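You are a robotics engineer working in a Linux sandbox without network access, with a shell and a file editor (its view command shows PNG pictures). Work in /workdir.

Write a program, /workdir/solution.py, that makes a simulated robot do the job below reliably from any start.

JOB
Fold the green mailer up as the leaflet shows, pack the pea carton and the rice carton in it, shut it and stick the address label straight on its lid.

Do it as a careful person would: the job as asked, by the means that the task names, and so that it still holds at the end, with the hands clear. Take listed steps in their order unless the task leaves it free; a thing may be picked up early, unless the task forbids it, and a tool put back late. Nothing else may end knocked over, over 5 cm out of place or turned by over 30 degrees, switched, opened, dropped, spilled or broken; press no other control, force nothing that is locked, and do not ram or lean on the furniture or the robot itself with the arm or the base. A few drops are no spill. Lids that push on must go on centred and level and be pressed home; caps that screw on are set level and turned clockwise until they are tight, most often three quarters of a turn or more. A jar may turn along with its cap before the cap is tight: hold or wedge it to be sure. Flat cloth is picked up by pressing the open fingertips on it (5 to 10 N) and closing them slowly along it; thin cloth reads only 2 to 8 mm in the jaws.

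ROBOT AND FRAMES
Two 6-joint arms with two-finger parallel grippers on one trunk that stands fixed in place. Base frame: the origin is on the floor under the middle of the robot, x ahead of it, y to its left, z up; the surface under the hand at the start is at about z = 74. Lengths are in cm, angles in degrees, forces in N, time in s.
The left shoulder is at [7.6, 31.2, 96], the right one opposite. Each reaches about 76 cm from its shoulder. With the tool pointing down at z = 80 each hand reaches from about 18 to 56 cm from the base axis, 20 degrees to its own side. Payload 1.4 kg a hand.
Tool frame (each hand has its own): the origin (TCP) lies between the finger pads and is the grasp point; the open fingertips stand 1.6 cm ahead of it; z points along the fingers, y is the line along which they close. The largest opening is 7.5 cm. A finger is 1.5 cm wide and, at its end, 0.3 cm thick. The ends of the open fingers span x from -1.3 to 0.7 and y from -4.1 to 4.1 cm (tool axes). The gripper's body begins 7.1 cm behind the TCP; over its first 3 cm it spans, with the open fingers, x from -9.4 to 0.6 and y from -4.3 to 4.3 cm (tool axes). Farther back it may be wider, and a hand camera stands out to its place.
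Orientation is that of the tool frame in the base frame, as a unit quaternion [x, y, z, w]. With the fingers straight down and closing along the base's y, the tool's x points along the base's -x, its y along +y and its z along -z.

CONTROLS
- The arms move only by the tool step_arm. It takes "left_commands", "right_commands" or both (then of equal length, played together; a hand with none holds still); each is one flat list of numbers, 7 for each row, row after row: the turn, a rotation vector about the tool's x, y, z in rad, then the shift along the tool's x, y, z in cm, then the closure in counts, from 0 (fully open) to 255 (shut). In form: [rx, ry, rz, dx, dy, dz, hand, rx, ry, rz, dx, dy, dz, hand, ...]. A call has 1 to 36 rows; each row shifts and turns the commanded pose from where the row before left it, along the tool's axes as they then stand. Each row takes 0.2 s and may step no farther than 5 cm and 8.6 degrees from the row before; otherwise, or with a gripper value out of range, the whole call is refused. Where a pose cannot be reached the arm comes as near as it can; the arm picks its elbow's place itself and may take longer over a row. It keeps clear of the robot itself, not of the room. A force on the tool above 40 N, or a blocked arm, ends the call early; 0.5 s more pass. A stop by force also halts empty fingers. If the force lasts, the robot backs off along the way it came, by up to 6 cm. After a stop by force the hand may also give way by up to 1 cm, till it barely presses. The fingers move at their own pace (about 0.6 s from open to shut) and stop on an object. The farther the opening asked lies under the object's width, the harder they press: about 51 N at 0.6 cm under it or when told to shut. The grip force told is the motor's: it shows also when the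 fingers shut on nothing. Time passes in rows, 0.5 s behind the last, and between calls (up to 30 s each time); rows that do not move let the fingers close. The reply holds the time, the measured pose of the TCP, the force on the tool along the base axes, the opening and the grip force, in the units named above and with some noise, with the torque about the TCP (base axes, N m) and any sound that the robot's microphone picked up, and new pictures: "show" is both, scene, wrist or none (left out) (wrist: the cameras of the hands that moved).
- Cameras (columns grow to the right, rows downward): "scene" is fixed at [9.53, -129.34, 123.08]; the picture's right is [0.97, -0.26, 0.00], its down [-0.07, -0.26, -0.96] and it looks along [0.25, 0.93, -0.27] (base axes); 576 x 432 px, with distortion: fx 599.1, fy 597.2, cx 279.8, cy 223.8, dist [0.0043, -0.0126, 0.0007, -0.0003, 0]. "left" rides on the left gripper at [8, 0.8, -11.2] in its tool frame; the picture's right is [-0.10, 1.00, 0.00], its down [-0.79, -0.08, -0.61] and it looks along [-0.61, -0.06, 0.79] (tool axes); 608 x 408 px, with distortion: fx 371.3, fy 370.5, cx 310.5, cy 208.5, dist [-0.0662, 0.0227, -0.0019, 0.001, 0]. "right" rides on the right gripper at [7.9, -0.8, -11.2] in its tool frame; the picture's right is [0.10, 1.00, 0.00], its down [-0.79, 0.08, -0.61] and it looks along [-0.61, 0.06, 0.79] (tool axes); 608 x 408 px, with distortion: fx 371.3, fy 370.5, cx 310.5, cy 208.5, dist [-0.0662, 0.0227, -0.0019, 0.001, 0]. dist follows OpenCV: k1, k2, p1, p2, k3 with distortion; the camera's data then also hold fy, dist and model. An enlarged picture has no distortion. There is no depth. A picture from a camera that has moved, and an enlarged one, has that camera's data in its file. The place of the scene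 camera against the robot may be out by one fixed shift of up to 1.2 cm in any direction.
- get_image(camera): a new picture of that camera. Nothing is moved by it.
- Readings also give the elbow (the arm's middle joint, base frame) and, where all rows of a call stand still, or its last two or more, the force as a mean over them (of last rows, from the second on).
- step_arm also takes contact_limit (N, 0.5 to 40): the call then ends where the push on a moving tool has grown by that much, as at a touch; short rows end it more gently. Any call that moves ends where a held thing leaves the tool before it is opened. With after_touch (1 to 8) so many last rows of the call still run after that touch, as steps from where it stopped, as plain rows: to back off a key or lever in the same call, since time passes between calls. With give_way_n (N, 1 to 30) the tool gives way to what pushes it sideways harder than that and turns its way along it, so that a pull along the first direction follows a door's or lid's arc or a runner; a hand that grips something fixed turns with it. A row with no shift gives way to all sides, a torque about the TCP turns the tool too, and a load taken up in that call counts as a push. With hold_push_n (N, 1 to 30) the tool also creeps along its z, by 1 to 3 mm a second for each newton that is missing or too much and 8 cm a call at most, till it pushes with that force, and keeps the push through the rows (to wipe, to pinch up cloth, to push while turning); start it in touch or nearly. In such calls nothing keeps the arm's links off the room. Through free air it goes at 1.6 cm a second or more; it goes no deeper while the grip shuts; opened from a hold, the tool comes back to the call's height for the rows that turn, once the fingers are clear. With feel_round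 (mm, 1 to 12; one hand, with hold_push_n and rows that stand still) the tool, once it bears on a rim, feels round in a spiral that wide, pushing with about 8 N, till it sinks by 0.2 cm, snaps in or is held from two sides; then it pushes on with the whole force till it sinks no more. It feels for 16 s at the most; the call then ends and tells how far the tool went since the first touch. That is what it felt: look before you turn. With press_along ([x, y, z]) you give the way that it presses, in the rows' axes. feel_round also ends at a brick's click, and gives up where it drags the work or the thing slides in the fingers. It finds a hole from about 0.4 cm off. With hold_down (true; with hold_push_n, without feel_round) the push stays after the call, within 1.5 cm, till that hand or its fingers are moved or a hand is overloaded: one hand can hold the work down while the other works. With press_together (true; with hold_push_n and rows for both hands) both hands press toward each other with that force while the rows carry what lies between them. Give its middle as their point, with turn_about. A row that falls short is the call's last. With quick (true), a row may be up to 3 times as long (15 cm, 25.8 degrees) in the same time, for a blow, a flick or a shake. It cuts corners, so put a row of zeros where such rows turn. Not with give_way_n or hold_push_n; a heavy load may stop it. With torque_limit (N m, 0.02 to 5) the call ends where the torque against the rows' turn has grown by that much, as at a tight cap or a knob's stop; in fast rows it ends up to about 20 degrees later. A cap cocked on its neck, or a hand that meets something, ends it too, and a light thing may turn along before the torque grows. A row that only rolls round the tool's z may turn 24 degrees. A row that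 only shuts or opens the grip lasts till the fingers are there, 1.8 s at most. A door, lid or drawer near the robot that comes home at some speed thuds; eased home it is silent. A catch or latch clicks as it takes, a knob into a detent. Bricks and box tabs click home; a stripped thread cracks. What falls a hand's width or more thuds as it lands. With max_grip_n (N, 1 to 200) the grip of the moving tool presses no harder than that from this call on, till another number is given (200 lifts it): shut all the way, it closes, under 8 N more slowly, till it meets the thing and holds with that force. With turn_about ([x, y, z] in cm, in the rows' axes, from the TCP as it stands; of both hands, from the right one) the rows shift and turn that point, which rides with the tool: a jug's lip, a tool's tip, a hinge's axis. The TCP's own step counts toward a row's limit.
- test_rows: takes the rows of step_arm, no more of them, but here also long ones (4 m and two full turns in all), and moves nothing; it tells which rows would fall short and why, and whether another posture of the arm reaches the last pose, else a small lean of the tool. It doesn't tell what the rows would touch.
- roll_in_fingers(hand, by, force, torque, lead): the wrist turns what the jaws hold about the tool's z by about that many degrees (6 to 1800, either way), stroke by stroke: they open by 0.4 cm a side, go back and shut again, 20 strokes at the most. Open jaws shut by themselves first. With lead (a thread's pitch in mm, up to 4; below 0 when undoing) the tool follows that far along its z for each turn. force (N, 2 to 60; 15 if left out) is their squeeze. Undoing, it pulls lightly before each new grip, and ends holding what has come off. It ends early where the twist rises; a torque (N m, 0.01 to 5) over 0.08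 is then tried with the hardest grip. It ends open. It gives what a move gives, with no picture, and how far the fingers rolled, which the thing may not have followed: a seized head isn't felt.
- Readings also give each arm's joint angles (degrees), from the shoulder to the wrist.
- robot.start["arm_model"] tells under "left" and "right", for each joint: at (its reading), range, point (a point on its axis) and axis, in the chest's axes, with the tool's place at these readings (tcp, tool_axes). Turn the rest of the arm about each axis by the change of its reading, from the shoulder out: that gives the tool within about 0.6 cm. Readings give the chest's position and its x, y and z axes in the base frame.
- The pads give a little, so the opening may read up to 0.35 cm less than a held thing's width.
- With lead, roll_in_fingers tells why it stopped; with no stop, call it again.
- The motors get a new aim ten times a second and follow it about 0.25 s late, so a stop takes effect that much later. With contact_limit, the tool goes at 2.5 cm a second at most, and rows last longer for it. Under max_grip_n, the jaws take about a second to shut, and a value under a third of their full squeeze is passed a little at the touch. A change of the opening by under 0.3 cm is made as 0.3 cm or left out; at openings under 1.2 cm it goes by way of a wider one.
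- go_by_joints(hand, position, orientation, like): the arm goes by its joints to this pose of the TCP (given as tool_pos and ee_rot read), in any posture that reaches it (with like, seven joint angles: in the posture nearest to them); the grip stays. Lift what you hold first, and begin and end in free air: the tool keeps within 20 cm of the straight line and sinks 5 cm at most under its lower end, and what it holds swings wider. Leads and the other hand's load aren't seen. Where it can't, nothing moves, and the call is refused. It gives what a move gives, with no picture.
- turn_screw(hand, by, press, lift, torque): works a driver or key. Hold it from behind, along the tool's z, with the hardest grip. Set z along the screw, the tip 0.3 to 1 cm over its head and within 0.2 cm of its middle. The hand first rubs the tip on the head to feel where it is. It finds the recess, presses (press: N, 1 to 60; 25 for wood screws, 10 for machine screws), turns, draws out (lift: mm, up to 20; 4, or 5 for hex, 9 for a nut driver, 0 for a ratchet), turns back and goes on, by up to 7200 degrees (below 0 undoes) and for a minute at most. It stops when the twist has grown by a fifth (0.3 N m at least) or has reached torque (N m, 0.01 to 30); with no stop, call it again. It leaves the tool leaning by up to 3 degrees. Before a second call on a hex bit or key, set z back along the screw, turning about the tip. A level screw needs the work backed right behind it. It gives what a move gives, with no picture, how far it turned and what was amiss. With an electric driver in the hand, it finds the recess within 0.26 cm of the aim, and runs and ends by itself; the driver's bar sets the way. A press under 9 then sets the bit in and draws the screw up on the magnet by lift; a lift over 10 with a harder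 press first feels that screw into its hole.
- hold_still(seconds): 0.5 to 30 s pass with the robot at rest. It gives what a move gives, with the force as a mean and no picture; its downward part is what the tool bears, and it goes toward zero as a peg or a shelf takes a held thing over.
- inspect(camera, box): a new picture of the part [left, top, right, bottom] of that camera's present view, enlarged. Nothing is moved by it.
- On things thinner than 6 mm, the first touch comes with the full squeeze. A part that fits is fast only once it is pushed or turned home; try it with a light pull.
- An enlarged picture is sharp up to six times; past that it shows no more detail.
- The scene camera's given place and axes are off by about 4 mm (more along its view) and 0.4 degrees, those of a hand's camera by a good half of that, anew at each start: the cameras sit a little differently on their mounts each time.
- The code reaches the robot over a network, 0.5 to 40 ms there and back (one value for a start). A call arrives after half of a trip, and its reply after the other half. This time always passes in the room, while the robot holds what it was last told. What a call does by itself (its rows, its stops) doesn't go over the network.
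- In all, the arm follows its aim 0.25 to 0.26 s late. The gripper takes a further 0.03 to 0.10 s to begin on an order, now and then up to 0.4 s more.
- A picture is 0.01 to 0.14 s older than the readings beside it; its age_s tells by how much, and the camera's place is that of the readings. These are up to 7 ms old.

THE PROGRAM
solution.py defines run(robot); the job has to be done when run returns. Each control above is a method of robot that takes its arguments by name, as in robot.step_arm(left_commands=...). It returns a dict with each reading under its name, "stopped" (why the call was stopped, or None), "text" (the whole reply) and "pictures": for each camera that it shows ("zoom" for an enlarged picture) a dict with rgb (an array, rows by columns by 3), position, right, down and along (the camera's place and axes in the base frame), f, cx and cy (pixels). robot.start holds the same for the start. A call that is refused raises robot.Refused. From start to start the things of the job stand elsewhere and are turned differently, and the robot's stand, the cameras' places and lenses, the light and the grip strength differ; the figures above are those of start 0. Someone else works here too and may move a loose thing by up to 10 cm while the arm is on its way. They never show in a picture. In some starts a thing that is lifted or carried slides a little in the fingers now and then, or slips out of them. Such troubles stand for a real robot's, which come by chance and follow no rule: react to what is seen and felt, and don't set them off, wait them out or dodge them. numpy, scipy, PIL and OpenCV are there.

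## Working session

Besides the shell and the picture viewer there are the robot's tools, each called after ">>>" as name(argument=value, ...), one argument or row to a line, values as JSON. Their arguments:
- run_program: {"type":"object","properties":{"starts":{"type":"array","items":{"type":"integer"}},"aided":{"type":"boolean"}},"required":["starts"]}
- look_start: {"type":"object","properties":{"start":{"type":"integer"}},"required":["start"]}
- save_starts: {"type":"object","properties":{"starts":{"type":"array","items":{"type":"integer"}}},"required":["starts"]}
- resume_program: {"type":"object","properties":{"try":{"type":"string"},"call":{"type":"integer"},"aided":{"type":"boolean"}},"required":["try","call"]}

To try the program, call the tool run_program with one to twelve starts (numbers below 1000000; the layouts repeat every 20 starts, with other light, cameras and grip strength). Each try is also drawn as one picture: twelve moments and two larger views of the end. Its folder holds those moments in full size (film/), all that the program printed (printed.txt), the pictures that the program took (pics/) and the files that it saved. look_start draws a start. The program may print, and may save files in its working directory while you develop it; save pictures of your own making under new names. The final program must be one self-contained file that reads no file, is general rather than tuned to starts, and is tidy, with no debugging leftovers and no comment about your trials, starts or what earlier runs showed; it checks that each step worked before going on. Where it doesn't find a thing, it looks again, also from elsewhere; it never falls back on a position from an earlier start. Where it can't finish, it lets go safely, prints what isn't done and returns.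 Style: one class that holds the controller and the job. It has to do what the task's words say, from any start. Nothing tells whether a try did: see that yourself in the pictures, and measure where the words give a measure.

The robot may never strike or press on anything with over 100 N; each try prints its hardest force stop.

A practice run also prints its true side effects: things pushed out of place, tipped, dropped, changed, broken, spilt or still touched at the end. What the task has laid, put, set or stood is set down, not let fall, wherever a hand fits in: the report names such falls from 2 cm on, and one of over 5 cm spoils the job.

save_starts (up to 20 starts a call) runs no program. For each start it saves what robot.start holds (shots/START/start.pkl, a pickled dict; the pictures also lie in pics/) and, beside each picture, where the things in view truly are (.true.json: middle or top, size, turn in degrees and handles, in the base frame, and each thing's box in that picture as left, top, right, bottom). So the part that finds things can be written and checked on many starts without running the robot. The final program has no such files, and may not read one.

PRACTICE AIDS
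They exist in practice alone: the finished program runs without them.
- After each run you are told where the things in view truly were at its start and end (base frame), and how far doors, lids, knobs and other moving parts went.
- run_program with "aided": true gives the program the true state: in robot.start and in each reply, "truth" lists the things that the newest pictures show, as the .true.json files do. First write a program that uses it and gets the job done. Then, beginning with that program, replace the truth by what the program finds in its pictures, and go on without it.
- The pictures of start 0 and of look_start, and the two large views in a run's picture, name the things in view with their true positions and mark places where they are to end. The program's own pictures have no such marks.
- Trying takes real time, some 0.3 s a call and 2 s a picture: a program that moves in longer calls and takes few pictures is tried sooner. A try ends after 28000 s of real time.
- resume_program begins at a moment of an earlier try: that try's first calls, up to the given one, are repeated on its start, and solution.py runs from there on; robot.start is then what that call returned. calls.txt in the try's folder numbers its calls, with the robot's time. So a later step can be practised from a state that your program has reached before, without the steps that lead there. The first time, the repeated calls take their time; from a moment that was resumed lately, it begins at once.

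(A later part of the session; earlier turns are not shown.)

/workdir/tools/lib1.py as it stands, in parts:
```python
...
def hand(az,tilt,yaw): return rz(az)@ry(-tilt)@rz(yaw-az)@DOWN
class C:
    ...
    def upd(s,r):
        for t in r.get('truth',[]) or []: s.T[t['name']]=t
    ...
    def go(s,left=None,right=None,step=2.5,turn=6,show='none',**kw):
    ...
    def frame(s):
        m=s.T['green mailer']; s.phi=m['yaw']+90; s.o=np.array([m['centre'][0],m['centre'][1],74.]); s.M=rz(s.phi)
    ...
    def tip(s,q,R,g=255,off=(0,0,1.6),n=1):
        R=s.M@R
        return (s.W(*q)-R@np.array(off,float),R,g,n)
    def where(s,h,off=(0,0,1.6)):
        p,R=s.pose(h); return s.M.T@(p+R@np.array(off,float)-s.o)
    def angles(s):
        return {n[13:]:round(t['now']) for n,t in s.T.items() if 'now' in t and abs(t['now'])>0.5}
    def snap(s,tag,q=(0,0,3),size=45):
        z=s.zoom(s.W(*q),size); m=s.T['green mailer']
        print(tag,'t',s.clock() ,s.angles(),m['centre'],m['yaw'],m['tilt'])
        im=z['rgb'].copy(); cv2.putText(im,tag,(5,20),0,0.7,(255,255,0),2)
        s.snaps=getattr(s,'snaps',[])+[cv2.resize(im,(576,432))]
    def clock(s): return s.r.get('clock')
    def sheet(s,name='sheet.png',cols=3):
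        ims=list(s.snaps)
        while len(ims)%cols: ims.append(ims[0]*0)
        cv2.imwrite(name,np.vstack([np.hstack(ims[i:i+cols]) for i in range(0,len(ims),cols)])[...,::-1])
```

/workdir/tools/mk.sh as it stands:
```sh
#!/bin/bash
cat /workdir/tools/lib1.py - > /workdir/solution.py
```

>>> run_program(
  starts=[9],
  aided=true,
)

```text
start 9: the program ran to its end; ended at 18 s after 17 calls; force stops 0; side effects: parcel is still touched; picture: runs/008_start9/film.png
truly, at the start (base frame, cm): green mailer middle [36.7, -9.1, 74.1], turned -88.0 degrees; pea carton middle [38.0, 37.3, 76.3], turned 162.0 degrees; green mailer inside top [37.1, -9.1, 74.3], turned -88.0 degrees; rice carton middle [34.1, 27.0, 76.3], turned 155.0 degrees; address label middle [34.0, -52.8, 82.4], turned -65.0 degrees; green mailer left inner wall middle [36.0, 9.8, 74.1], turned to 0.0 degrees (shut 90.0, open 0.0); green mailer left wall top middle [36.1, 6.9, 74.1], turned to 0.0 degrees (shut 90.0, open 0.0); green mailer left front ear middle [27.6, 3.3, 74.1], turned to -0.0 degrees (shut 90.0, open 0.0); green mailer left outer wall middle [36.2, 3.9, 74.1], turned to 0.0 degrees (shut 90.0, open 0.0); green mailer front wall middle [27.9, -9.4, 74.1], turned to 0.0 degrees (shut 90.0, open 0.0); green mailer right front ear middle [28.4, -22.1, 74.1], turned to -0.0 degrees (shut 90.0, open 0.0); green mailer left back ear middle [44.9, 3.9, 74.1], turned to 0.0 degrees (shut 90.0, open 0.0); green mailer right outer wall middle [37.1, -22.1, 74.1], turned to 0.0 degrees (shut 90.0, open 0.0); green mailer right wall top middle [37.2, -25.1, 74.1], turned to 0.0 degrees (shut 90.0, open 0.0); parcel goods board middle [36.1, 32.2, 75.9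], turned 159.0 degrees; green mailer right inner wall middle [37.3, -28.0, 74.1], turned to 0.0 degrees (shut 90.0, open 0.0)
truly, at the end (base frame, cm): green mailer middle [37.0, -9.4, 74.1], turned -88.0 degrees; pea carton middle [38.0, 37.3, 76.3], turned 162.0 degrees; green mailer inside top [37.4, -9.4, 74.3], turned -88.0 degrees; rice carton middle [34.1, 27.0, 76.3], turned 155.0 degrees; address label middle [34.0, -52.8, 82.4], turned -65.0 degrees; green mailer right outer wall middle [37.4, -22.4, 74.1], turned to 0.0 degrees (shut 90.0, open 0.0); green mailer right wall top middle [37.5, -25.4, 74.2], turned to 0.3 degrees (shut 90.0, open 0.0); green mailer right inner wall middle [37.7, -28.3, 74.2], turned to 0.4 degrees (shut 90.0, open 0.0); green mailer front wall middle [28.2, -9.7, 74.2], turned to 0.1 degrees (shut 90.0, open 0.0); green mailer back wall middle [45.8, -9.1, 74.2], turned to 0.0 degrees (shut 90.0, open 0.0); green mailer right front ear middle [28.8, -22.4, 74.2], turned to 0.0 degrees (shut 90.0, open 0.0); green mailer left outer wall middle [36.5, 3.6, 74.2], turned to 0.1 degrees (shut 90.0, open 0.0); green mailer right back ear middle [46.1, -21.8, 74.2], turned to 0.0 degrees (shut 90.0, open 0.0); green mailer left front ear middle [27.8, 3.0, 74.2], turned to 0.0 degrees (shut 90.0, open 0.0); green mailer left wall top middle [36.4, 6.6, 74.2], turned to -0.0 degrees (shut 90.0, open 0.0); green mailer left back ear middle [45.2, 3.6, 74.2], turned to 0.0 degrees (shut 90.0, open 0.0)
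truly, parts that move: green mailer left inner wall turns from 90 (shut) to 0 (open) degrees: 0 at the start, 0 to 0 on the way, 0 at the end; green mailer left wall top turns from 90 (shut) to 0 (open) degrees: 0 at the start, 0 to 0 on the way, -0 at the end; green mailer left front ear turns from 90 (shut) to 0 (open) degrees: -0 at the start, -0 to -0 on the way, 0 at the end; green mailer left outer wall turns from 90 (shut) to 0 (open) degrees: 0 at the start, 0 to 0.1 on the way, 0.1 at the end; green mailer front wall turns from 90 (shut) to 0 (open) degrees: 0 at the start, 0 to 0.1 on the way, 0.1 at the end; green mailer right front ear turns from 90 (shut) to 0 (open) degrees: -0 at the start, -0 to -0 on the way, 0 at the end; green mailer left back ear turns from 90 (shut) to 0 (open) degrees: 0 at the start, 0 to 0 on the way, 0 at the end; green mailer right outer wall turns from 90 (shut) to 0 (open) degrees: 0 at the start, 0 to 1.9 on the way, 0 at the end
[0.71 2.31 0.36] [-2.0, 3.2, 10.1] [  0.2  -22.9    0.18] [-0.9, 0.7, 3.6]
-21 [  0.42 -22.42   0.16] [2.1, -6.5, 4.2]
-20 [  0.64 -21.64   0.13] [1.7, -6.3, 5.6]
-19 [  0.71 -21.31   0.13] [1.0, -8.8, 6.9]
-18.5 [  0.71 -21.26   0.12] [2.2, -9.7, 6.9]
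push t 10.6 {} [36.9, -9.4, 74.1] -88.0 0
0.3 [  0.62 -21.28   0.16] [2.9, -10.0, 2.9]
lift t 12.0 {} [36.9, -9.4, 74.1] -88.0 0
1.0 [  0.6  -21.28   0.2 ] [3.9, -8.3, -0.7]
lift t 13.4 {} [36.9, -9.4, 74.1] -88.0 0
2.0 [  0.61 -21.22   0.96] [2.3, -8.2, -1.7]
lift t 14.7 {'right outer wall': 2, 'right wall top': 2, 'right inner wall': 2} [36.9, -9.4, 74.1] -88.0 0
3 [  0.06 -17.46   2.46] [2.9, -0.7, -1.1]
lift t 16.1 {} [37.0, -9.4, 74.1] -88.0 0
4 [ -0.14 -14.41   3.65] [2.6, -0.5, -1.6]
lift t 17.5 {} [37.0, -9.4, 74.1] -88.0 0
```

```bash
cd /workdir; tools/mk.sh <<'EOF'
def run(robot):
    c=C(robot); c.frame()
    RL=hand(-55,25,-50)
    RR=hand(40,10,20)
    c.go(left=[c.tip((0,8,15),RL),c.tip((0,8,2),RL)],right=[c.tip((0,-9,12),RR),c.tip((0,-9,2),RR)])
    c.go(left=[c.tip((0,8,-1.2),RL,n=4)],right=[c.tip((0,-9,-1.2),RR,n=4)])
    c.go(left=[c.tip((-9,8,-1.2),RL,n=12)],right=[c.tip((-9,-9,-1.2),RR,n=12)])
    print(c.where('left'),c.r['left_wrist_force'],c.where('right'),c.r['right_wrist_force'])
    c.go(left=[c.tip((-8,8,3),RL)],right=[c.tip((-8,-9,10),RR)])
    c.snap('drag',(-8,0,2),50); c.frame()
    RL=hand(-90,30,-50)
    RR=hand(20,30,90)
    c.go(left=[c.tip((3,5,3),RL),c.tip((3,5,-2.5),RL,n=4)],right=[c.tip((-13,-6,8),RR),c.tip((-13,-6,-1.5),RR),c.tip((-10.8,-6,-1.5),RR,n=4)])
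    print(c.where('left'),c.r['left_wrist_force'],c.where('right'),c.r['right_wrist_force'])
    c.snap('under',(-6,0,2),35)
    for q in ((-10.5,-6,0.5),(-9.5,-6,1.5),(-8,-6,3)):
        c.go(right=[c.tip(q,RR,n=5)])
        print(q,c.where('right'),c.r['right_wrist_force']); c.snap('lift',(-6,0,2),35)
        c.go(right=[c.tip((-14,-6,q[2]),RR,n=5)]); c.snap('free',(-6,0,2),35)
        c.go(right=[c.tip((-13,-6,q[2]-1.5),RR),c.tip((q[0],-6,q[2]-1.5),RR,n=3)])
    for q in ((-6.2,-6,3.5),(-4,-6,3.5),(-2.5,-6,2.5)):
        c.go(right=[c.tip(q,RR,n=5)])
        print(q,c.where('right'),c.r['right_wrist_force']); c.snap('lift',(-6,0,2),35)
        c.go(right=[c.tip((-12,-6,2),RR,n=5)]); c.snap('free',(-6,0,2),35)
    for i in range(2):
        robot.hold_still(seconds=10); c.snap('wait',(-6,0,2),35)
    c.snaps=c.snaps[:3]+c.snaps[-6:-3]
    c.sheet()
EOF
```

```text
(no output)
```

>>> run_program(
  starts=[9],
  aided=true,
)

```text
start 9: the program ran to its end; ended at 56 s after 38 calls; force stops 0; side effects: parcel is still touched; picture: runs/009_start9/film.png
truly, at the start (base frame, cm): green mailer middle [36.7, -9.1, 74.1], turned -88.0 degrees; pea carton middle [38.0, 37.3, 76.3], turned 162.0 degrees; green mailer inside top [37.1, -9.1, 74.3], turned -88.0 degrees; rice carton middle [34.1, 27.0, 76.3], turned 155.0 degrees; address label middle [34.0, -52.8, 82.4], turned -65.0 degrees; green mailer left inner wall middle [36.0, 9.8, 74.1], turned to 0.0 degrees (shut 90.0, open 0.0); green mailer left wall top middle [36.1, 6.9, 74.1], turned to 0.0 degrees (shut 90.0, open 0.0); green mailer left front ear middle [27.6, 3.3, 74.1], turned to -0.0 degrees (shut 90.0, open 0.0); green mailer left outer wall middle [36.2, 3.9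, 74.1], turned to 0.0 degrees (shut 90.0, open 0.0); green mailer front wall middle [27.9, -9.4, 74.1], turned to 0.0 degrees (shut 90.0, open 0.0); green mailer right front ear middle [28.4, -22.1, 74.1], turned to -0.0 degrees (shut 90.0, open 0.0); green mailer left back ear middle [44.9, 3.9, 74.1], turned to 0.0 degrees (shut 90.0, open 0.0); green mailer right outer wall middle [37.1, -22.1, 74.1], turned to 0.0 degrees (shut 90.0, open 0.0); green mailer right wall top middle [37.2, -25.1, 74.1], turned to 0.0 degrees (shut 90.0, open 0.0); parcel goods board middle [36.1, 32.2, 75.9], turned 159.0 degrees; green mailer right inner wall middle [37.3, -28.0, 74.1], turned to 0.0 degrees (shut 90.0, open 0.0)
truly, at the end (base frame, cm): green mailer middle [33.7, -9.7, 74.1], turned -88.0 degrees; pea carton middle [38.0, 37.3, 76.3], turned 162.0 degrees; green mailer inside top [34.1, -9.6, 74.3], turned -88.0 degrees; rice carton middle [34.1, 27.0, 76.3], turned 155.0 degrees; address label middle [34.0, -52.8, 82.4], turned -65.0 degrees; green mailer left outer wall middle [33.2, 3.3, 74.2], turned to 0.0 degrees (shut 90.0, open 0.0); green mailer back wall middle [42.5, -9.3, 74.1], turned to 0.0 degrees (shut 90.0, open 0.0); green mailer left back ear middle [41.9, 3.4, 74.2], turned to 0.0 degrees (shut 90.0, open 0.0); green mailer left wall top middle [33.1, 6.3, 74.2], turned to -0.0 degrees (shut 90.0, open 0.0); green mailer front wall middle [24.9, -10.0, 74.2], turned to 0.2 degrees (shut 90.0, open 0.0); green mailer left front ear middle [24.6, 2.7, 74.2], turned to 0.1 degrees (shut 90.0, open 0.0); green mailer left inner wall middle [33.0, 9.2, 74.2], turned to -0.0 degrees (shut 90.0, open 0.0); green mailer lid middle [51.2, -9.0, 74.2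], turned to -0.0 degrees (shut 90.0, open 0.0); green mailer left lid wing middle [50.9, 2.1, 74.2], turned to 0.0 degrees (shut 90.0, open 0.0); green mailer right front ear middle [25.5, -22.7, 74.2], turned to 0.0 degrees (shut 90.0, open 0.0); green mailer right outer wall middle [34.2, -22.6, 74.1], turned to 0.0 degrees (shut 90.0, open 0.0)
truly, parts that move: green mailer left inner wall turns from 90 (shut) to 0 (open) degrees: 0 at the start, 0 to 0 on the way, -0 at the end; green mailer left wall top turns from 90 (shut) to 0 (open) degrees: 0 at the start, 0 to 0 on the way, -0 at the end; green mailer left front ear turns from 90 (shut) to 0 (open) degrees: -0 at the start, -0 to 0.1 on the way, 0.1 at the end; green mailer left outer wall turns from 90 (shut) to 0 (open) degrees: 0 at the start, 0 to 0 on the way, 0 at the end; green mailer front wall turns from 90 (shut) to 0 (open) degrees: 0 at the start, 0 to 0.2 on the way, 0.2 at the end; green mailer right front ear turns from 90 (shut) to 0 (open) degrees: -0 at the start, -0 to -0 on the way, 0 at the end; green mailer left back ear turns from 90 (shut) to 0 (open) degrees: 0 at the start, 0 to 0 on the way, 0 at the end; green mailer right outer wall turns from 90 (shut) to 0 (open) degrees: 0 at the start, 0 to 0.1 on the way, 0 at the end
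[-6.14  6.61  0.35] [3.9, -0.7, 2.9] [-4.09 -8.28  0.23] [5.6, -0.8, 5.7]
drag t 9.3 {} [33.4, -9.1, 74.2] -88.0 0
   !! ["right hand out of reach, approached as far as the arm can: row 14 (row 14: the arm would meet the robot's body; short by 2.4 cm and 0.0 degrees)"]
[3.22 4.44 0.21] [-4.5, 5.9, 10.7] [-13.05  -5.95   8.05] [0.7, 1.6, 0.3]
under t 12.7 {} [33.7, -9.5, 74.1] -88.0 0
(-10.5, -6, 0.5) [-12.91  -6.25   9.72] [-1.0, 0.7, -2.7]
lift t 14.3 {} [33.7, -9.5, 74.1] -88.0 0
   !! ["right hand out of reach, approached as far as the arm can: row 5 (row 5: the arm would meet the robot's body; short by 0.7 cm and 0.0 degrees)"]
free t 15.9 {} [33.7, -9.5, 74.1] -88.0 0
   !! ["right hand out of reach, approached as far as the arm can: row 1 (row 1: the arm would meet the robot's body; short by 1.7 cm and 0.0 degrees)"]
(-9.5, -6, 1.5) [-14.47  -6.31  12.19] [-0.1, -0.2, -3.6]
lift t 18.2 {} [33.7, -9.5, 74.1] -88.0 0
   !! ["right hand out of reach, approached as far as the arm can: row 2 (row 2: the arm would meet the robot's body; short by 0.3 cm and 0.0 degrees)"]
free t 19.1 {} [33.7, -9.6, 74.1] -88.0 0
(-8, -6, 3) [-9.99 -6.28 13.71] [-0.6, 0.2, -1.8]
lift t 22.0 {} [33.7, -9.6, 74.1] -88.0 0
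free t 23.6 {} [33.7, -9.6, 74.1] -88.0 0
(-6.2, -6, 3.5) [-8.04 -6.22 14.29] [-1.7, -1.7, -3.8]
lift t 26.5 {} [33.7, -9.6, 74.1] -88.0 0
free t 28.1 {} [33.7, -9.6, 74.1] -88.0 0
(-4, -6, 3.5) [-6.06 -6.39 14.44] [-2.5, -1.1, -1.8]
lift t 29.7 {} [33.7, -9.6, 74.1] -88.0 0
free t 31.2 {} [33.7, -9.6, 74.1] -88.0 0
(-2.5, -6, 2.5) [-4.64 -6.36 13.38] [-2.5, -1.2, -0.6]
lift t 32.8 {} [33.7, -9.6, 74.1] -88.0 0
free t 34.4 {} [33.7, -9.6, 74.1] -88.0 0
wait t 34.4 {} [33.7, -9.6, 74.1] -88.0 0
wait t 34.4 {} [33.7, -9.7, 74.1] -88.0 0
```

```bash
cd /workdir; tools/mk.sh <<'EOF'
def run(robot):
    c=C(robot); c.frame()
    RL=hand(-20,10,0)
    RR=hand(0,10,0)
    c.go(left=[c.tip((8,19,15),RL),c.tip((8,19,2),RL)],right=[c.tip((8,-19,12),RR),c.tip((8,-19,2),RR)])
    c.go(left=[c.tip((8,19,-.4),RL,n=4)],right=[c.tip((8,-19,-.4),RR,n=4)])
    c.go(left=[c.tip((-1,19,-.4),RL,n=12)],right=[c.tip((-1,-19,-.4),RR,n=12)])
    print(c.where('left'),c.r['left_wrist_force'],c.where('right'),c.r['right_wrist_force'])
    c.go(left=[c.tip((1,19,4),RL)],right=[c.tip((1,-19,10),RR)])
    c.snap('drag',(-8,0,2),50); c.frame()
    RL=hand(-80,30,-50)
    RR=hand(20,20,90)
    c.go(left=[c.tip((3,5,3),RL),c.tip((3,5,-2.5),RL,n=4)],right=[c.tip((-13,-6,8),RR),c.tip((-13,-6,-1.5),RR),c.tip((-10.8,-6,-1.5),RR,n=4)])
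    print(c.where('left'),c.r['left_wrist_force'],c.where('right'),c.r['right_wrist_force'])
    c.snap('under',(-6,0,2),35)
    for q in ((-10.5,-6,0.5),(-9.5,-6,1.5),(-8,-6,3)):
        c.go(right=[c.tip(q,RR,n=5)])
        print(q,c.where('right'),c.r['right_wrist_force']); c.snap('lift',(-6,0,2),35)
        c.go(right=[c.tip((-13,-6,q[2]),RR,n=5)]); c.snap('free',(-6,0,2),35)
        c.go(right=[c.tip((-13,-6,q[2]-1.5),RR),c.tip((q[0],-6,q[2]-1.5),RR,n=3)])
    for q in ((-6.2,-6,3.5),(-4,-6,3.5),(-2.5,-6,2.5)):
        c.go(right=[c.tip(q,RR,n=5)])
        print(q,c.where('right'),c.r['right_wrist_force']); c.snap('lift',(-6,0,2),35)
        c.go(right=[c.tip((-12,-6,2),RR,n=5)]); c.snap('free',(-6,0,2),35)
    for i in range(2):
        robot.hold_still(seconds=10); c.snap('wait',(-6,0,2),35)
    c.snaps=c.snaps[:3]+c.snaps[-6:-3]
    c.sheet()
EOF
```

```text
(no output)
```

>>> run_program(
  starts=[3],
  aided=true,
)

```text
start 3: the program ran to its end; ended at 56 s after 38 calls; force stops 0; side effects: parcel is still touched; picture: runs/010_start3/film.png
truly, at the start (base frame, cm): green mailer middle [42.6, -6.7, 74.1], turned -88.0 degrees; pea carton middle [46.2, 39.7, 76.3], turned -172.0 degrees; green mailer inside top [43.0, -6.6, 74.3], turned -88.0 degrees; rice carton middle [47.1, 28.8, 76.3], turned -179.0 degrees; address label middle [44.4, -45.5, 82.4], turned -83.0 degrees; green mailer right front ear middle [34.4, -19.7, 74.1], turned to -0.0 degrees (shut 90.0, open 0.0); green mailer right outer wall middle [43.1, -19.7, 74.1], turned to 0.0 degrees (shut 90.0, open 0.0); green mailer right wall top middle [43.2, -22.6, 74.1], turned to 0.0 degrees (shut 90.0, open 0.0); green mailer right inner wall middle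 [43.3, -25.6, 74.1], turned to 0.0 degrees (shut 90.0, open 0.0); green mailer front wall middle [33.8, -7.0, 74.1], turned to 0.0 degrees (shut 90.0, open 0.0); green mailer left front ear middle [33.4, 5.7, 74.1], turned to -0.0 degrees (shut 90.0, open 0.0); green mailer right back ear middle [51.7, -19.0, 74.1], turned to 0.0 degrees (shut 90.0, open 0.0); green mailer left inner wall middle [41.8, 12.2, 74.1], turned to 0.0 degrees (shut 90.0, open 0.0); green mailer left wall top middle [41.9, 9.3, 74.1], turned to 0.0 degrees (shut 90.0, open 0.0); green mailer left outer wall middle [42.1, 6.3, 74.1], turned to 0.0 degrees (shut 90.0, open 0.0); green mailer back wall middle [51.4, -6.3, 74.1], turned to -0.0 degrees (shut 90.0, open 0.0)
truly, at the end (base frame, cm): green mailer middle [37.0, -7.3, 74.1], turned -89.0 degrees; pea carton middle [46.2, 39.7, 76.3], turned -172.0 degrees; green mailer inside top [37.4, -7.3, 74.3], turned -89.0 degrees; rice carton middle [47.1, 28.8, 76.3], turned -179.0 degrees; address label middle [44.4, -45.5, 82.4], turned -83.0 degrees; green mailer left outer wall middle [36.7, 5.6, 74.2], turned to 0.1 degrees (shut 90.0, open 0.0); green mailer left back ear middle [45.4, 5.5, 74.2], turned to 0.0 degrees (shut 90.0, open 0.0); green mailer back wall middle [45.8, -7.2, 74.1], turned to 0.0 degrees (shut 90.0, open 0.0); green mailer left wall top middle [36.7, 8.6, 74.2], turned to -0.0 degrees (shut 90.0, open 0.0); green mailer left inner wall middle [36.6, 11.6, 74.2], turned to 0.1 degrees (shut 90.0, open 0.0); green mailer left front ear middle [28.1, 5.2, 74.2], turned to 0.0 degrees (shut 90.0, open 0.0); green mailer front wall middle [28.2, -7.5, 74.2], turned to 0.0 degrees (shut 90.0, open 0.0); green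 mailer left lid wing middle [54.4, 4.2, 74.2], turned to 0.0 degrees (shut 90.0, open 0.0); green mailer lid middle [54.5, -7.0, 74.2], turned to -0.0 degrees (shut 90.0, open 0.0); green mailer right front ear middle [28.6, -20.2, 74.2], turned to 0.0 degrees (shut 90.0, open 0.0); green mailer right outer wall middle [37.3, -20.3, 74.2], turned to 0.1 degrees (shut 90.0, open 0.0)
truly, parts that move: green mailer right front ear turns from 90 (shut) to 0 (open) degrees: -0 at the start, -0 to -0 on the way, 0 at the end; green mailer right outer wall turns from 90 (shut) to 0 (open) degrees: 0 at the start, 0 to 0.1 on the way, 0.1 at the end; green mailer right wall top turns from 90 (shut) to 0 (open) degrees: 0 at the start, 0 to 0 on the way, -0 at the end; green mailer right inner wall turns from 90 (shut) to 0 (open) degrees: 0 at the start, 0 to 0 on the way, 0 at the end; green mailer front wall turns from 90 (shut) to 0 (open) degrees: 0 at the start, 0 to 0 on the way, 0 at the end; green mailer left front ear turns from 90 (shut) to 0 (open) degrees: -0 at the start, -0 to -0 on the way, 0 at the end; green mailer right back ear turns from 90 (shut) to 0 (open) degrees: 0 at the start, 0 to 0 on the way, 0 at the end; green mailer left inner wall turns from 90 (shut) to 0 (open) degrees: 0 at the start, 0 to 0.1 on the way, 0.1 at the end
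[ 1.59 18.62  0.31] [5.8, -0.6, 0.7] [  0.97 -19.06  -0.01] [5.0, -0.9, 0.2]
drag t 9.4 {} [36.6, -6.7, 74.2] -89.0 0
   !! ["right hand out of reach, approached as far as the arm can: row 18 (row 18: the arm would meet the robot's body; short by 2.5 cm and 0.0 degrees)"]
[3.64 4.61 0.86] [-5.2, 6.7, 14.9] [-12.92  -5.88   3.57] [0.3, 0.3, 1.2]
under t 13.6 {} [36.9, -7.2, 74.1] -89.0 0
(-10.5, -6, 0.5) [-12.9   -6.2    5.05] [0.5, 0.6, -2.4]
lift t 15.2 {} [36.9, -7.2, 74.1] -89.0 0
   !! ["right hand out of reach, approached as far as the arm can: row 4 (row 4: the arm would meet the robot's body; short by 0.3 cm and 0.0 degrees)"]
free t 16.6 {} [36.9, -7.2, 74.1] -89.0 0
   !! ["right hand out of reach, approached as far as the arm can: row 1 (row 1: the arm would meet the robot's body; short by 1.4 cm and 0.0 degrees)"]
(-9.5, -6, 1.5) [-13.5   -6.37   7.45] [-2.1, 1.3, -2.0]
lift t 18.9 {} [36.9, -7.2, 74.1] -89.0 0
free t 20.5 {} [37.0, -7.2, 74.1] -89.0 0
   !! ["right hand out of reach, approached as far as the arm can: row 1 (row 1: the arm would meet the robot's body; short by 0.8 cm and 0.0 degrees)"]
(-8, -6, 3) [-15.35  -6.39   9.89] [-0.7, 1.2, -2.2]
lift t 22.9 {} [37.0, -7.2, 74.1] -89.0 0
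   !! ["right hand out of reach, approached as far as the arm can: row 5 (row 5: the arm would meet the robot's body; short by 1.0 cm and 0.0 degrees)"]
free t 24.4 {} [37.0, -7.2, 74.1] -89.0 0
   !! ["right hand out of reach, approached as far as the arm can: row 1 (row 1: the arm would meet the robot's body; short by 1.5 cm and 0.0 degrees)"]
(-6.2, -6, 3.5) [-17.46  -6.28  11.66] [-1.1, 0.7, -0.8]
lift t 26.8 {} [37.0, -7.3, 74.1] -89.0 0
   !! ["right hand out of reach, approached as far as the arm can: row 3 (row 3: the arm would meet the robot's body; short by 1.0 cm and 0.0 degrees)"]
free t 28.0 {} [37.0, -7.3, 74.1] -89.0 0
(-4, -6, 3.5) [-12.13  -6.38  12.72] [-2.2, -1.0, -0.2]
lift t 29.6 {} [37.0, -7.3, 74.1] -89.0 0
free t 31.1 {} [37.0, -7.3, 74.1] -89.0 0
(-2.5, -6, 2.5) [-10.44  -6.45  11.8 ] [-2.9, -1.6, -0.6]
lift t 32.7 {} [37.0, -7.3, 74.1] -89.0 0
free t 34.3 {} [37.0, -7.3, 74.1] -89.0 0
wait t 34.3 {} [37.0, -7.3, 74.1] -89.0 0
wait t 34.3 {} [37.0, -7.3, 74.1] -89.0 0
```

```bash
cd /workdir; tools/mk.sh <<'EOF'
def run(robot):
    c=C(robot); c.frame()
    RL=hand(-55,30,-50)
    c.go(left=[c.tip((0,0,15),RL),c.tip((0,-3,2),RL)],right=[c.tip((0,-23,12),hand(90,0,0))])
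    c.go(left=[c.tip((-0.5,-2.2,-3),RL,n=6)])
    print(c.where('left'),c.r['left_wrist_force'])
    for name,RR,g,off in (('flat0',hand(90,0,-90),255,(0.6,0,1.6)),('flat8',hand(90,8,-90),255,(0.6,0,1.6)),('out20',hand(90,20,0),255,(0,0.3,1.6)),('in15',hand(90,15,0),153,(0,-1.5,1.6))):
        c.go(right=[c.tip((0,-23,4),RR,g,off),c.tip((0,-23,-0.5),RR,g,off,n=5),c.tip((0,-18.5,-0.4),RR,g,off,n=8)])
        print(name,c.where('right',off),c.r['right_wrist_force'])
        c.go(right=[c.tip((0,-18.5,0.8),RR,g,off,n=2),c.tip((0,-18,3),RR,g,off,n=3)])
        print(name,c.where('right',off),c.r['right_wrist_force']); c.snap(name,(0,-17,2),22)
        c.go(right=[c.tip((0,-23,3),RR,g,off,n=5)]); c.snap('free',(0,-17,2),22)
    c.sheet(cols=4)
EOF
```

```text
(no output)
```

>>> run_program(
  starts=[9],
  aided=true,
)

```text
start 9: the program ran to its end; ended at 37 s after 22 calls; force stops 0; side effects: parcel is still touched; picture: runs/011_start9/film.png
truly, at the start (base frame, cm): green mailer middle [36.7, -9.1, 74.1], turned -88.0 degrees; pea carton middle [38.0, 37.3, 76.3], turned 162.0 degrees; green mailer inside top [37.1, -9.1, 74.3], turned -88.0 degrees; rice carton middle [34.1, 27.0, 76.3], turned 155.0 degrees; address label middle [34.0, -52.8, 82.4], turned -65.0 degrees; green mailer left inner wall middle [36.0, 9.8, 74.1], turned to 0.0 degrees (shut 90.0, open 0.0); green mailer left wall top middle [36.1, 6.9, 74.1], turned to 0.0 degrees (shut 90.0, open 0.0); green mailer left front ear middle [27.6, 3.3, 74.1], turned to -0.0 degrees (shut 90.0, open 0.0); green mailer left outer wall middle [36.2, 3.9, 74.1], turned to 0.0 degrees (shut 90.0, open 0.0); green mailer front wall middle [27.9, -9.4, 74.1], turned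 to 0.0 degrees (shut 90.0, open 0.0); green mailer right front ear middle [28.4, -22.1, 74.1], turned to -0.0 degrees (shut 90.0, open 0.0); green mailer left back ear middle [44.9, 3.9, 74.1], turned to 0.0 degrees (shut 90.0, open 0.0); green mailer right outer wall middle [37.1, -22.1, 74.1], turned to 0.0 degrees (shut 90.0, open 0.0); green mailer right wall top middle [37.2, -25.1, 74.1], turned to 0.0 degrees (shut 90.0, open 0.0); parcel goods board middle [36.1, 32.2, 75.9], turned 159.0 degrees; green mailer right inner wall middle [37.3, -28.0, 74.1], turned to 0.0 degrees (shut 90.0, open 0.0)
truly, at the end (base frame, cm): green mailer middle [37.3, -10.0, 74.1], turned -88.0 degrees; pea carton middle [38.0, 37.3, 76.3], turned 162.0 degrees; green mailer inside top [37.7, -10.0, 74.3], turned -88.0 degrees; rice carton middle [34.1, 27.0, 76.3], turned 155.0 degrees; address label middle [34.0, -52.8, 82.4], turned -65.0 degrees; green mailer right inner wall middle [38.1, -28.9, 74.2], turned to 0.0 degrees (shut 90.0, open 0.0); green mailer right wall top middle [38.0, -26.0, 74.2], turned to -0.2 degrees (shut 90.0, open 0.0); green mailer front wall middle [28.6, -10.4, 74.2], turned to 0.0 degrees (shut 90.0, open 0.0); green mailer right outer wall middle [37.9, -23.0, 74.2], turned to 0.1 degrees (shut 90.0, open 0.0); green mailer back wall middle [46.1, -9.6, 74.1], turned to 0.0 degrees (shut 90.0, open 0.0); green mailer right front ear middle [29.2, -23.1, 74.2], turned to 0.0 degrees (shut 90.0, open 0.0); green mailer right back ear middle [46.5, -22.3, 74.2], turned to 0.0 degrees (shut 90.0, open 0.0); green mailer left outer wall middle [36.8, 3.0, 74.2], turned to 0.0 degrees (shut 90.0, open 0.0); green mailer left front ear middle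 [28.1, 2.3, 74.2], turned to 0.0 degrees (shut 90.0, open 0.0); green mailer left back ear middle [45.5, 3.0, 74.2], turned to 0.0 degrees (shut 90.0, open 0.0); green mailer left wall top middle [36.7, 6.0, 74.2], turned to -0.0 degrees (shut 90.0, open 0.0)
truly, parts that move: green mailer left inner wall turns from 90 (shut) to 0 (open) degrees: 0 at the start, 0 to 0 on the way, 0 at the end; green mailer left wall top turns from 90 (shut) to 0 (open) degrees: 0 at the start, 0 to 0 on the way, -0 at the end; green mailer left front ear turns from 90 (shut) to 0 (open) degrees: -0 at the start, -0 to -0 on the way, 0 at the end; green mailer left outer wall turns from 90 (shut) to 0 (open) degrees: 0 at the start, 0 to 0 on the way, 0 at the end; green mailer front wall turns from 90 (shut) to 0 (open) degrees: 0 at the start, 0 to 0 on the way, 0 at the end; green mailer right front ear turns from 90 (shut) to 0 (open) degrees: -0 at the start, -0 to -0 on the way, 0 at the end; green mailer left back ear turns from 90 (shut) to 0 (open) degrees: 0 at the start, 0 to 0 on the way, 0 at the end; green mailer right outer wall turns from 90 (shut) to 0 (open) degrees: 0 at the start, 0 to 4 on the way, 0.1 at the end
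[ 0.66 -3.75  0.39] [-1.4, 2.8, 9.1]
flat0 [  0.23 -21.89  -0.22] [-0.2, -9.6, 5.4]
flat0 [ -0.15 -18.52   2.59] [4.2, -0.3, -3.3]
flat0 t 13.2 {} [37.3, -10.0, 74.1] -88.0 0
free t 14.7 {} [37.3, -10.0, 74.1] -88.0 0
flat8 [  0.58 -21.77  -0.16] [0.8, -9.4, 6.1]
flat8 [ -0.11 -18.38   2.56] [2.8, -1.1, -2.8]
flat8 t 19.8 {'right inner wall': 1} [37.3, -10.0, 74.1] -88.0 0
free t 21.4 {'right inner wall': 1} [37.3, -10.0, 74.1] -88.0 0
out20 [  0.61 -21.8    0.07] [3.4, -9.2, 5.9]
out20 [  0.52 -21.49   2.22] [1.9, -9.2, 0.2]
out20 t 29.3 {'right outer wall': 3, 'right wall top': 9, 'right inner wall': 8} [37.3, -10.0, 74.1] -88.0 0
free t 30.9 {} [37.3, -10.0, 74.1] -88.0 0
in15 [  0.43 -21.98   0.02] [2.6, -9.2, 4.5]
in15 [  0.35 -21.59   2.51] [0.6, -8.3, 0.0]
in15 t 35.8 {'right outer wall': 4, 'right wall top': 10, 'right inner wall': 9} [37.3, -10.0, 74.1] -88.0 0
free t 37.4 {} [37.3, -10.0, 74.1] -88.0 0
```

```bash
cd /workdir; tools/mk.sh <<'EOF'
def run(robot):
    c=C(robot); c.frame()
    RL=hand(-55,30,-50)
    c.go(left=[c.tip((0,0,15),RL),c.tip((0,-1,2),RL)],right=[c.tip((0,-23,12),hand(90,0,0))])
    c.go(left=[c.tip((-1.2,0.6,-3),RL,n=6)])
    RR,g,off=hand(90,20,0),255,(0,0.3,1.6)
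    c.go(right=[c.tip((0,-23,4),RR,g,off),c.tip((0,-23,-0.5),RR,g,off,n=5),c.tip((0,-18.5,-0.4),RR,g,off,n=8)])
    c.go(right=[c.tip((0,-18.5,0.8),RR,g,off,n=2),c.tip((0,-18,3),RR,g,off,n=3)])
    for q in ((0,-17,4),(0,-15.5,4.5),(0,-13,5)):
        c.go(right=[c.tip(q,RR,g,off,n=3)])
        print(q,c.where('right',off),c.r['right_wrist_force']); c.snap('push',(0,-14,4),26)
    c.go(right=[c.tip((0,-23,5),RR,g,off,n=5)]); c.snap('free',(0,-14,4),26)
    c.go(right=[c.tip((0,-23,0.5),RR,g,off,n=3),c.tip((0,-18,0.5),RR,g,off,n=4),c.tip((0,-16,3),RR,g,off,n=3),c.tip((0,-11,4),RR,g,off,n=5)])
    print(c.where('right',off),c.r['right_wrist_force']); c.snap('push',(0,-14,4),26)
    c.go(right=[c.tip((0,-20,4),RR,g,off,n=5)]); c.snap('free',(0,-14,4),26)
    robot.hold_still(seconds=20); c.snap('wait',(0,-14,4),26)
    c.snaps=c.snaps[:6]
    c.sheet()
EOF
```

```text
(no output)
```

>>> run_program(
  starts=[9],
  aided=true,
)

```text
start 9: the program ran to its end; ended at 42 s after 18 calls; force stops 0; side effects: parcel is still touched; picture: runs/012_start9/film.png
truly, at the start (base frame, cm): green mailer middle [36.7, -9.1, 74.1], turned -88.0 degrees; pea carton middle [38.0, 37.3, 76.3], turned 162.0 degrees; green mailer inside top [37.1, -9.1, 74.3], turned -88.0 degrees; rice carton middle [34.1, 27.0, 76.3], turned 155.0 degrees; address label middle [34.0, -52.8, 82.4], turned -65.0 degrees; green mailer left inner wall middle [36.0, 9.8, 74.1], turned to 0.0 degrees (shut 90.0, open 0.0); green mailer left wall top middle [36.1, 6.9, 74.1], turned to 0.0 degrees (shut 90.0, open 0.0); green mailer left front ear middle [27.6, 3.3, 74.1], turned to -0.0 degrees (shut 90.0, open 0.0); green mailer left outer wall middle [36.2, 3.9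, 74.1], turned to 0.0 degrees (shut 90.0, open 0.0); green mailer front wall middle [27.9, -9.4, 74.1], turned to 0.0 degrees (shut 90.0, open 0.0); green mailer right front ear middle [28.4, -22.1, 74.1], turned to -0.0 degrees (shut 90.0, open 0.0); green mailer left back ear middle [44.9, 3.9, 74.1], turned to 0.0 degrees (shut 90.0, open 0.0); green mailer right outer wall middle [37.1, -22.1, 74.1], turned to 0.0 degrees (shut 90.0, open 0.0); green mailer right wall top middle [37.2, -25.1, 74.1], turned to 0.0 degrees (shut 90.0, open 0.0); parcel goods board middle [36.1, 32.2, 75.9], turned 159.0 degrees; green mailer right inner wall middle [37.3, -28.0, 74.1], turned to 0.0 degrees (shut 90.0, open 0.0)
truly, at the end (base frame, cm): green mailer middle [37.1, -9.8, 74.1], turned -88.0 degrees; pea carton middle [38.0, 37.3, 76.3], turned 162.0 degrees; green mailer inside top [37.5, -9.8, 74.3], turned -88.0 degrees; rice carton middle [34.1, 27.0, 76.3], turned 155.0 degrees; address label middle [34.0, -52.8, 82.4], turned -65.0 degrees; green mailer right inner wall middle [37.8, -28.7, 74.2], turned to 0.1 degrees (shut 90.0, open 0.0); green mailer right wall top middle [37.7, -25.7, 74.2], turned to -0.2 degrees (shut 90.0, open 0.0); green mailer front wall middle [28.4, -10.1, 74.2], turned to 0.0 degrees (shut 90.0, open 0.0); green mailer right outer wall middle [37.6, -22.8, 74.2], turned to 0.0 degrees (shut 90.0, open 0.0); green mailer back wall middle [46.0, -9.5, 74.1], turned to 0.0 degrees (shut 90.0, open 0.0); green mailer right front ear middle [28.9, -22.8, 74.2], turned to 0.0 degrees (shut 90.0, open 0.0); green mailer right back ear middle [46.3, -22.2, 74.2], turned to 0.0 degrees (shut 90.0, open 0.0); green mailer left outer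 wall middle [36.7, 3.2, 74.1], turned to 0.0 degrees (shut 90.0, open 0.0); green mailer left front ear middle [28.0, 2.6, 74.2], turned to 0.0 degrees (shut 90.0, open 0.0); green mailer left back ear middle [45.4, 3.2, 74.2], turned to 0.0 degrees (shut 90.0, open 0.0); green mailer left wall top middle [36.6, 6.2, 74.2], turned to -0.0 degrees (shut 90.0, open 0.0)
truly, parts that move: green mailer left inner wall turns from 90 (shut) to 0 (open) degrees: 0 at the start, 0 to 0 on the way, 0 at the end; green mailer left wall top turns from 90 (shut) to 0 (open) degrees: 0 at the start, 0 to 0 on the way, -0 at the end; green mailer left front ear turns from 90 (shut) to 0 (open) degrees: -0 at the start, -0 to -0 on the way, 0 at the end; green mailer left outer wall turns from 90 (shut) to 0 (open) degrees: 0 at the start, 0 to 0 on the way, 0 at the end; green mailer front wall turns from 90 (shut) to 0 (open) degrees: 0 at the start, 0 to 0 on the way, 0 at the end; green mailer right front ear turns from 90 (shut) to 0 (open) degrees: -0 at the start, -0 to -0 on the way, 0 at the end; green mailer left back ear turns from 90 (shut) to 0 (open) degrees: 0 at the start, 0 to 0 on the way, 0 at the end; green mailer right outer wall turns from 90 (shut) to 0 (open) degrees: 0 at the start, 0 to 3 on the way, 0 at the end
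(0, -17, 4) [  0.01 -17.44   3.52] [2.9, -1.0, -0.9]
push t 12.1 {} [37.1, -9.7, 74.1] -88.0 0
(0, -15.5, 4.5) [ -0.07 -15.93   4.02] [3.2, -0.3, -1.5]
push t 13.2 {} [37.1, -9.7, 74.1] -88.0 0
(0, -13, 5) [ -0.18 -13.39   4.58] [3.7, -0.1, -1.6]
push t 14.4 {} [37.1, -9.7, 74.1] -88.0 0
free t 16.0 {} [37.1, -9.7, 74.1] -88.0 0
[ -0.24 -11.31   3.59] [0.6, -0.4, 0.3]
push t 19.6 {} [37.1, -9.7, 74.1] -88.0 0
free t 21.1 {} [37.1, -9.7, 74.1] -88.0 0
wait t 21.1 {} [37.1, -9.8, 74.1] -88.0 0
```

```bash
cd /workdir; cat >> tools/lib1.py <<'EOF'
    def wsnap(s,tag,h='right',box=(200,60,440,240)):
        r=s.robot.inspect(camera=h,box=list(box)); s.upd(r); m=s.T['green mailer']
        print(tag,'t',s.clock() ,s.angles(),m['centre'],m['yaw'],m['tilt'])
        im=r['pictures']['zoom']['rgb'].copy(); cv2.putText(im,tag,(5,20),0,0.7,(255,255,0),2)
        s.snaps=getattr(s,'snaps',[])+[cv2.resize(im,(480,360))]
EOF
tools/mk.sh <<'EOF'
def run(robot):
    c=C(robot); c.frame()
    RL=hand(-55,30,-50)
    c.go(left=[c.tip((0,0,15),RL),c.tip((0,-1,2),RL)],right=[c.tip((0,-23,12),hand(90,0,0))])
    c.go(left=[c.tip((-1.2,0.6,-3),RL,n=6)])
    RR,g,off=hand(90,20,0),255,(0,0.3,1.6)
    c.go(right=[c.tip((0,-23,4),RR,g,off),c.tip((0,-23,-0.5),RR,g,off,n=5),c.tip((0,-18.5,-0.4),RR,g,off,n=8)])
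    c.wsnap('0',box=(240,110,400,230))
    for q in ((0,-18.5,0.8),(0,-18.5,1.5),(0,-18.3,2.2),(0,-18,2.8),(0,-17.5,3.2),(0,-16.8,3.5),(0,-16,3.7)):
        c.go(right=[c.tip(q,RR,g,off,n=2)])
        print(q,c.where('right',off),c.r['right_wrist_force']); c.wsnap(str(q),box=(240,110,400,230))
    c.sheet(cols=4)
EOF
```

```text
(no output)
```

>>> run_program(
  starts=[9],
  aided=true,
)

```text
start 9: the program ran to its end; ended at 16 s after 18 calls; force stops 0; side effects: parcel is still touched; picture: runs/013_start9/film.png
truly, at the start (base frame, cm): green mailer middle [36.7, -9.1, 74.1], turned -88.0 degrees; pea carton middle [38.0, 37.3, 76.3], turned 162.0 degrees; green mailer inside top [37.1, -9.1, 74.3], turned -88.0 degrees; rice carton middle [34.1, 27.0, 76.3], turned 155.0 degrees; address label middle [34.0, -52.8, 82.4], turned -65.0 degrees; green mailer left inner wall middle [36.0, 9.8, 74.1], turned to 0.0 degrees (shut 90.0, open 0.0); green mailer left wall top middle [36.1, 6.9, 74.1], turned to 0.0 degrees (shut 90.0, open 0.0); green mailer left front ear middle [27.6, 3.3, 74.1], turned to -0.0 degrees (shut 90.0, open 0.0); green mailer left outer wall middle [36.2, 3.9, 74.1], turned to 0.0 degrees (shut 90.0, open 0.0); green mailer front wall middle [27.9, -9.4, 74.1], turned to 0.0 degrees (shut 90.0, open 0.0); green mailer right front ear middle [28.4, -22.1, 74.1], turned to -0.0 degrees (shut 90.0, open 0.0); green mailer left back ear middle [44.9, 3.9, 74.1], turned to 0.0 degrees (shut 90.0, open 0.0); green mailer right outer wall middle [37.1, -22.1, 74.1], turned to 0.0 degrees (shut 90.0, open 0.0); green mailer right wall top middle [37.2, -25.1, 74.1], turned to 0.0 degrees (shut 90.0, open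 0.0); parcel goods board middle [36.1, 32.2, 75.9], turned 159.0 degrees; green mailer right inner wall middle [37.3, -28.0, 74.1], turned to 0.0 degrees (shut 90.0, open 0.0)
truly, at the end (base frame, cm): green mailer middle [37.1, -9.7, 74.1], turned -88.0 degrees; pea carton middle [38.0, 37.3, 76.3], turned 162.0 degrees; green mailer inside top [37.5, -9.7, 74.3], turned -88.0 degrees; rice carton middle [34.1, 27.0, 76.3], turned 155.0 degrees; address label middle [34.0, -52.8, 82.4], turned -65.0 degrees; green mailer right wall top middle [37.7, -25.7, 74.2], turned to -0.4 degrees (shut 90.0, open 0.0); green mailer right inner wall middle [37.8, -28.6, 74.2], turned to -0.3 degrees (shut 90.0, open 0.0); green mailer right outer wall middle [37.6, -22.7, 74.2], turned to 0.4 degrees (shut 90.0, open 0.0); green mailer front wall middle [28.3, -10.0, 74.2], turned to 0.0 degrees (shut 90.0, open 0.0); green mailer back wall middle [45.9, -9.4, 74.1], turned to 0.0 degrees (shut 90.0, open 0.0); green mailer right front ear middle [28.9, -22.7, 74.2], turned to 0.0 degrees (shut 90.0, open 0.0); green mailer right back ear middle [46.2, -22.1, 74.2], turned to 0.0 degrees (shut 90.0, open 0.0); green mailer left outer wall middle [36.7, 3.3, 74.1], turned to 0.0 degrees (shut 90.0, open 0.0); green mailer left front ear middle [28.0, 2.7, 74.2], turned to 0.0 degrees (shut 90.0, open 0.0); green mailer left back ear middle [45.3, 3.3, 74.2], turned to 0.0 degrees (shut 90.0, open 0.0); green mailer left wall top middle [36.6, 6.2, 74.2], turned to -0.0 degrees (shut 90.0, open 0.0)
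truly, parts that move: green mailer left inner wall turns from 90 (shut) to 0 (open) degrees: 0 at the start, 0 to 0 on the way, 0 at the end; green mailer left wall top turns from 90 (shut) to 0 (open) degrees: 0 at the start, 0 to 0 on the way, -0 at the end; green mailer left front ear turns from 90 (shut) to 0 (open) degrees: -0 at the start, -0 to -0 on the way, 0 at the end; green mailer left outer wall turns from 90 (shut) to 0 (open) degrees: 0 at the start, 0 to 0 on the way, 0 at the end; green mailer front wall turns from 90 (shut) to 0 (open) degrees: 0 at the start, 0 to 0 on the way, 0 at the end; green mailer right front ear turns from 90 (shut) to 0 (open) degrees: -0 at the start, -0 to -0 on the way, 0 at the end; green mailer left back ear turns from 90 (shut) to 0 (open) degrees: 0 at the start, 0 to 0 on the way, 0 at the end; green mailer right outer wall turns from 90 (shut) to 0 (open) degrees: 0 at the start, 0 to 2.6 on the way, 0.4 at the end
0 t 9.4 {} [37.1, -9.7, 74.1] -88.0 0
(0, -18.5, 0.8) [  0.56 -21.56   0.13] [4.0, -8.0, -1.2]
(0, -18.5, 0.8) t 10.4 {} [37.1, -9.7, 74.1] -88.0 0
(0, -18.5, 1.5) [  0.54 -21.52   0.74] [3.6, -8.3, -1.3]
(0, -18.5, 1.5) t 11.4 {'right outer wall': 2, 'right wall top': 1, 'right inner wall': 1} [37.1, -9.7, 74.1] -88.0 0
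(0, -18.3, 2.2) [  0.56 -21.45   1.35] [1.0, -8.4, -1.2]
(0, -18.3, 2.2) t 12.3 {'right outer wall': 2, 'right wall top': 4, 'right inner wall': 4} [37.1, -9.7, 74.1] -88.0 0
(0, -18, 2.8) [  0.54 -21.3    1.95] [1.1, -8.3, -0.9]
(0, -18, 2.8) t 13.3 {'right outer wall': 3, 'right wall top': 7, 'right inner wall': 7} [37.1, -9.7, 74.1] -88.0 0
(0, -17.5, 3.2) [  0.51 -18.41   2.85] [2.6, 0.5, 0.6]
(0, -17.5, 3.2) t 14.3 {} [37.1, -9.7, 74.1] -88.0 0
(0, -16.8, 3.5) [  0.03 -17.25   3.03] [0.5, -1.1, -0.9]
(0, -16.8, 3.5) t 15.3 {} [37.1, -9.7, 74.1] -88.0 0
(0, -16, 3.7) [  0.1  -16.43   3.32] [3.5, -1.1, -0.5]
(0, -16, 3.7) t 16.2 {} [37.1, -9.7, 74.1] -88.0 0
```

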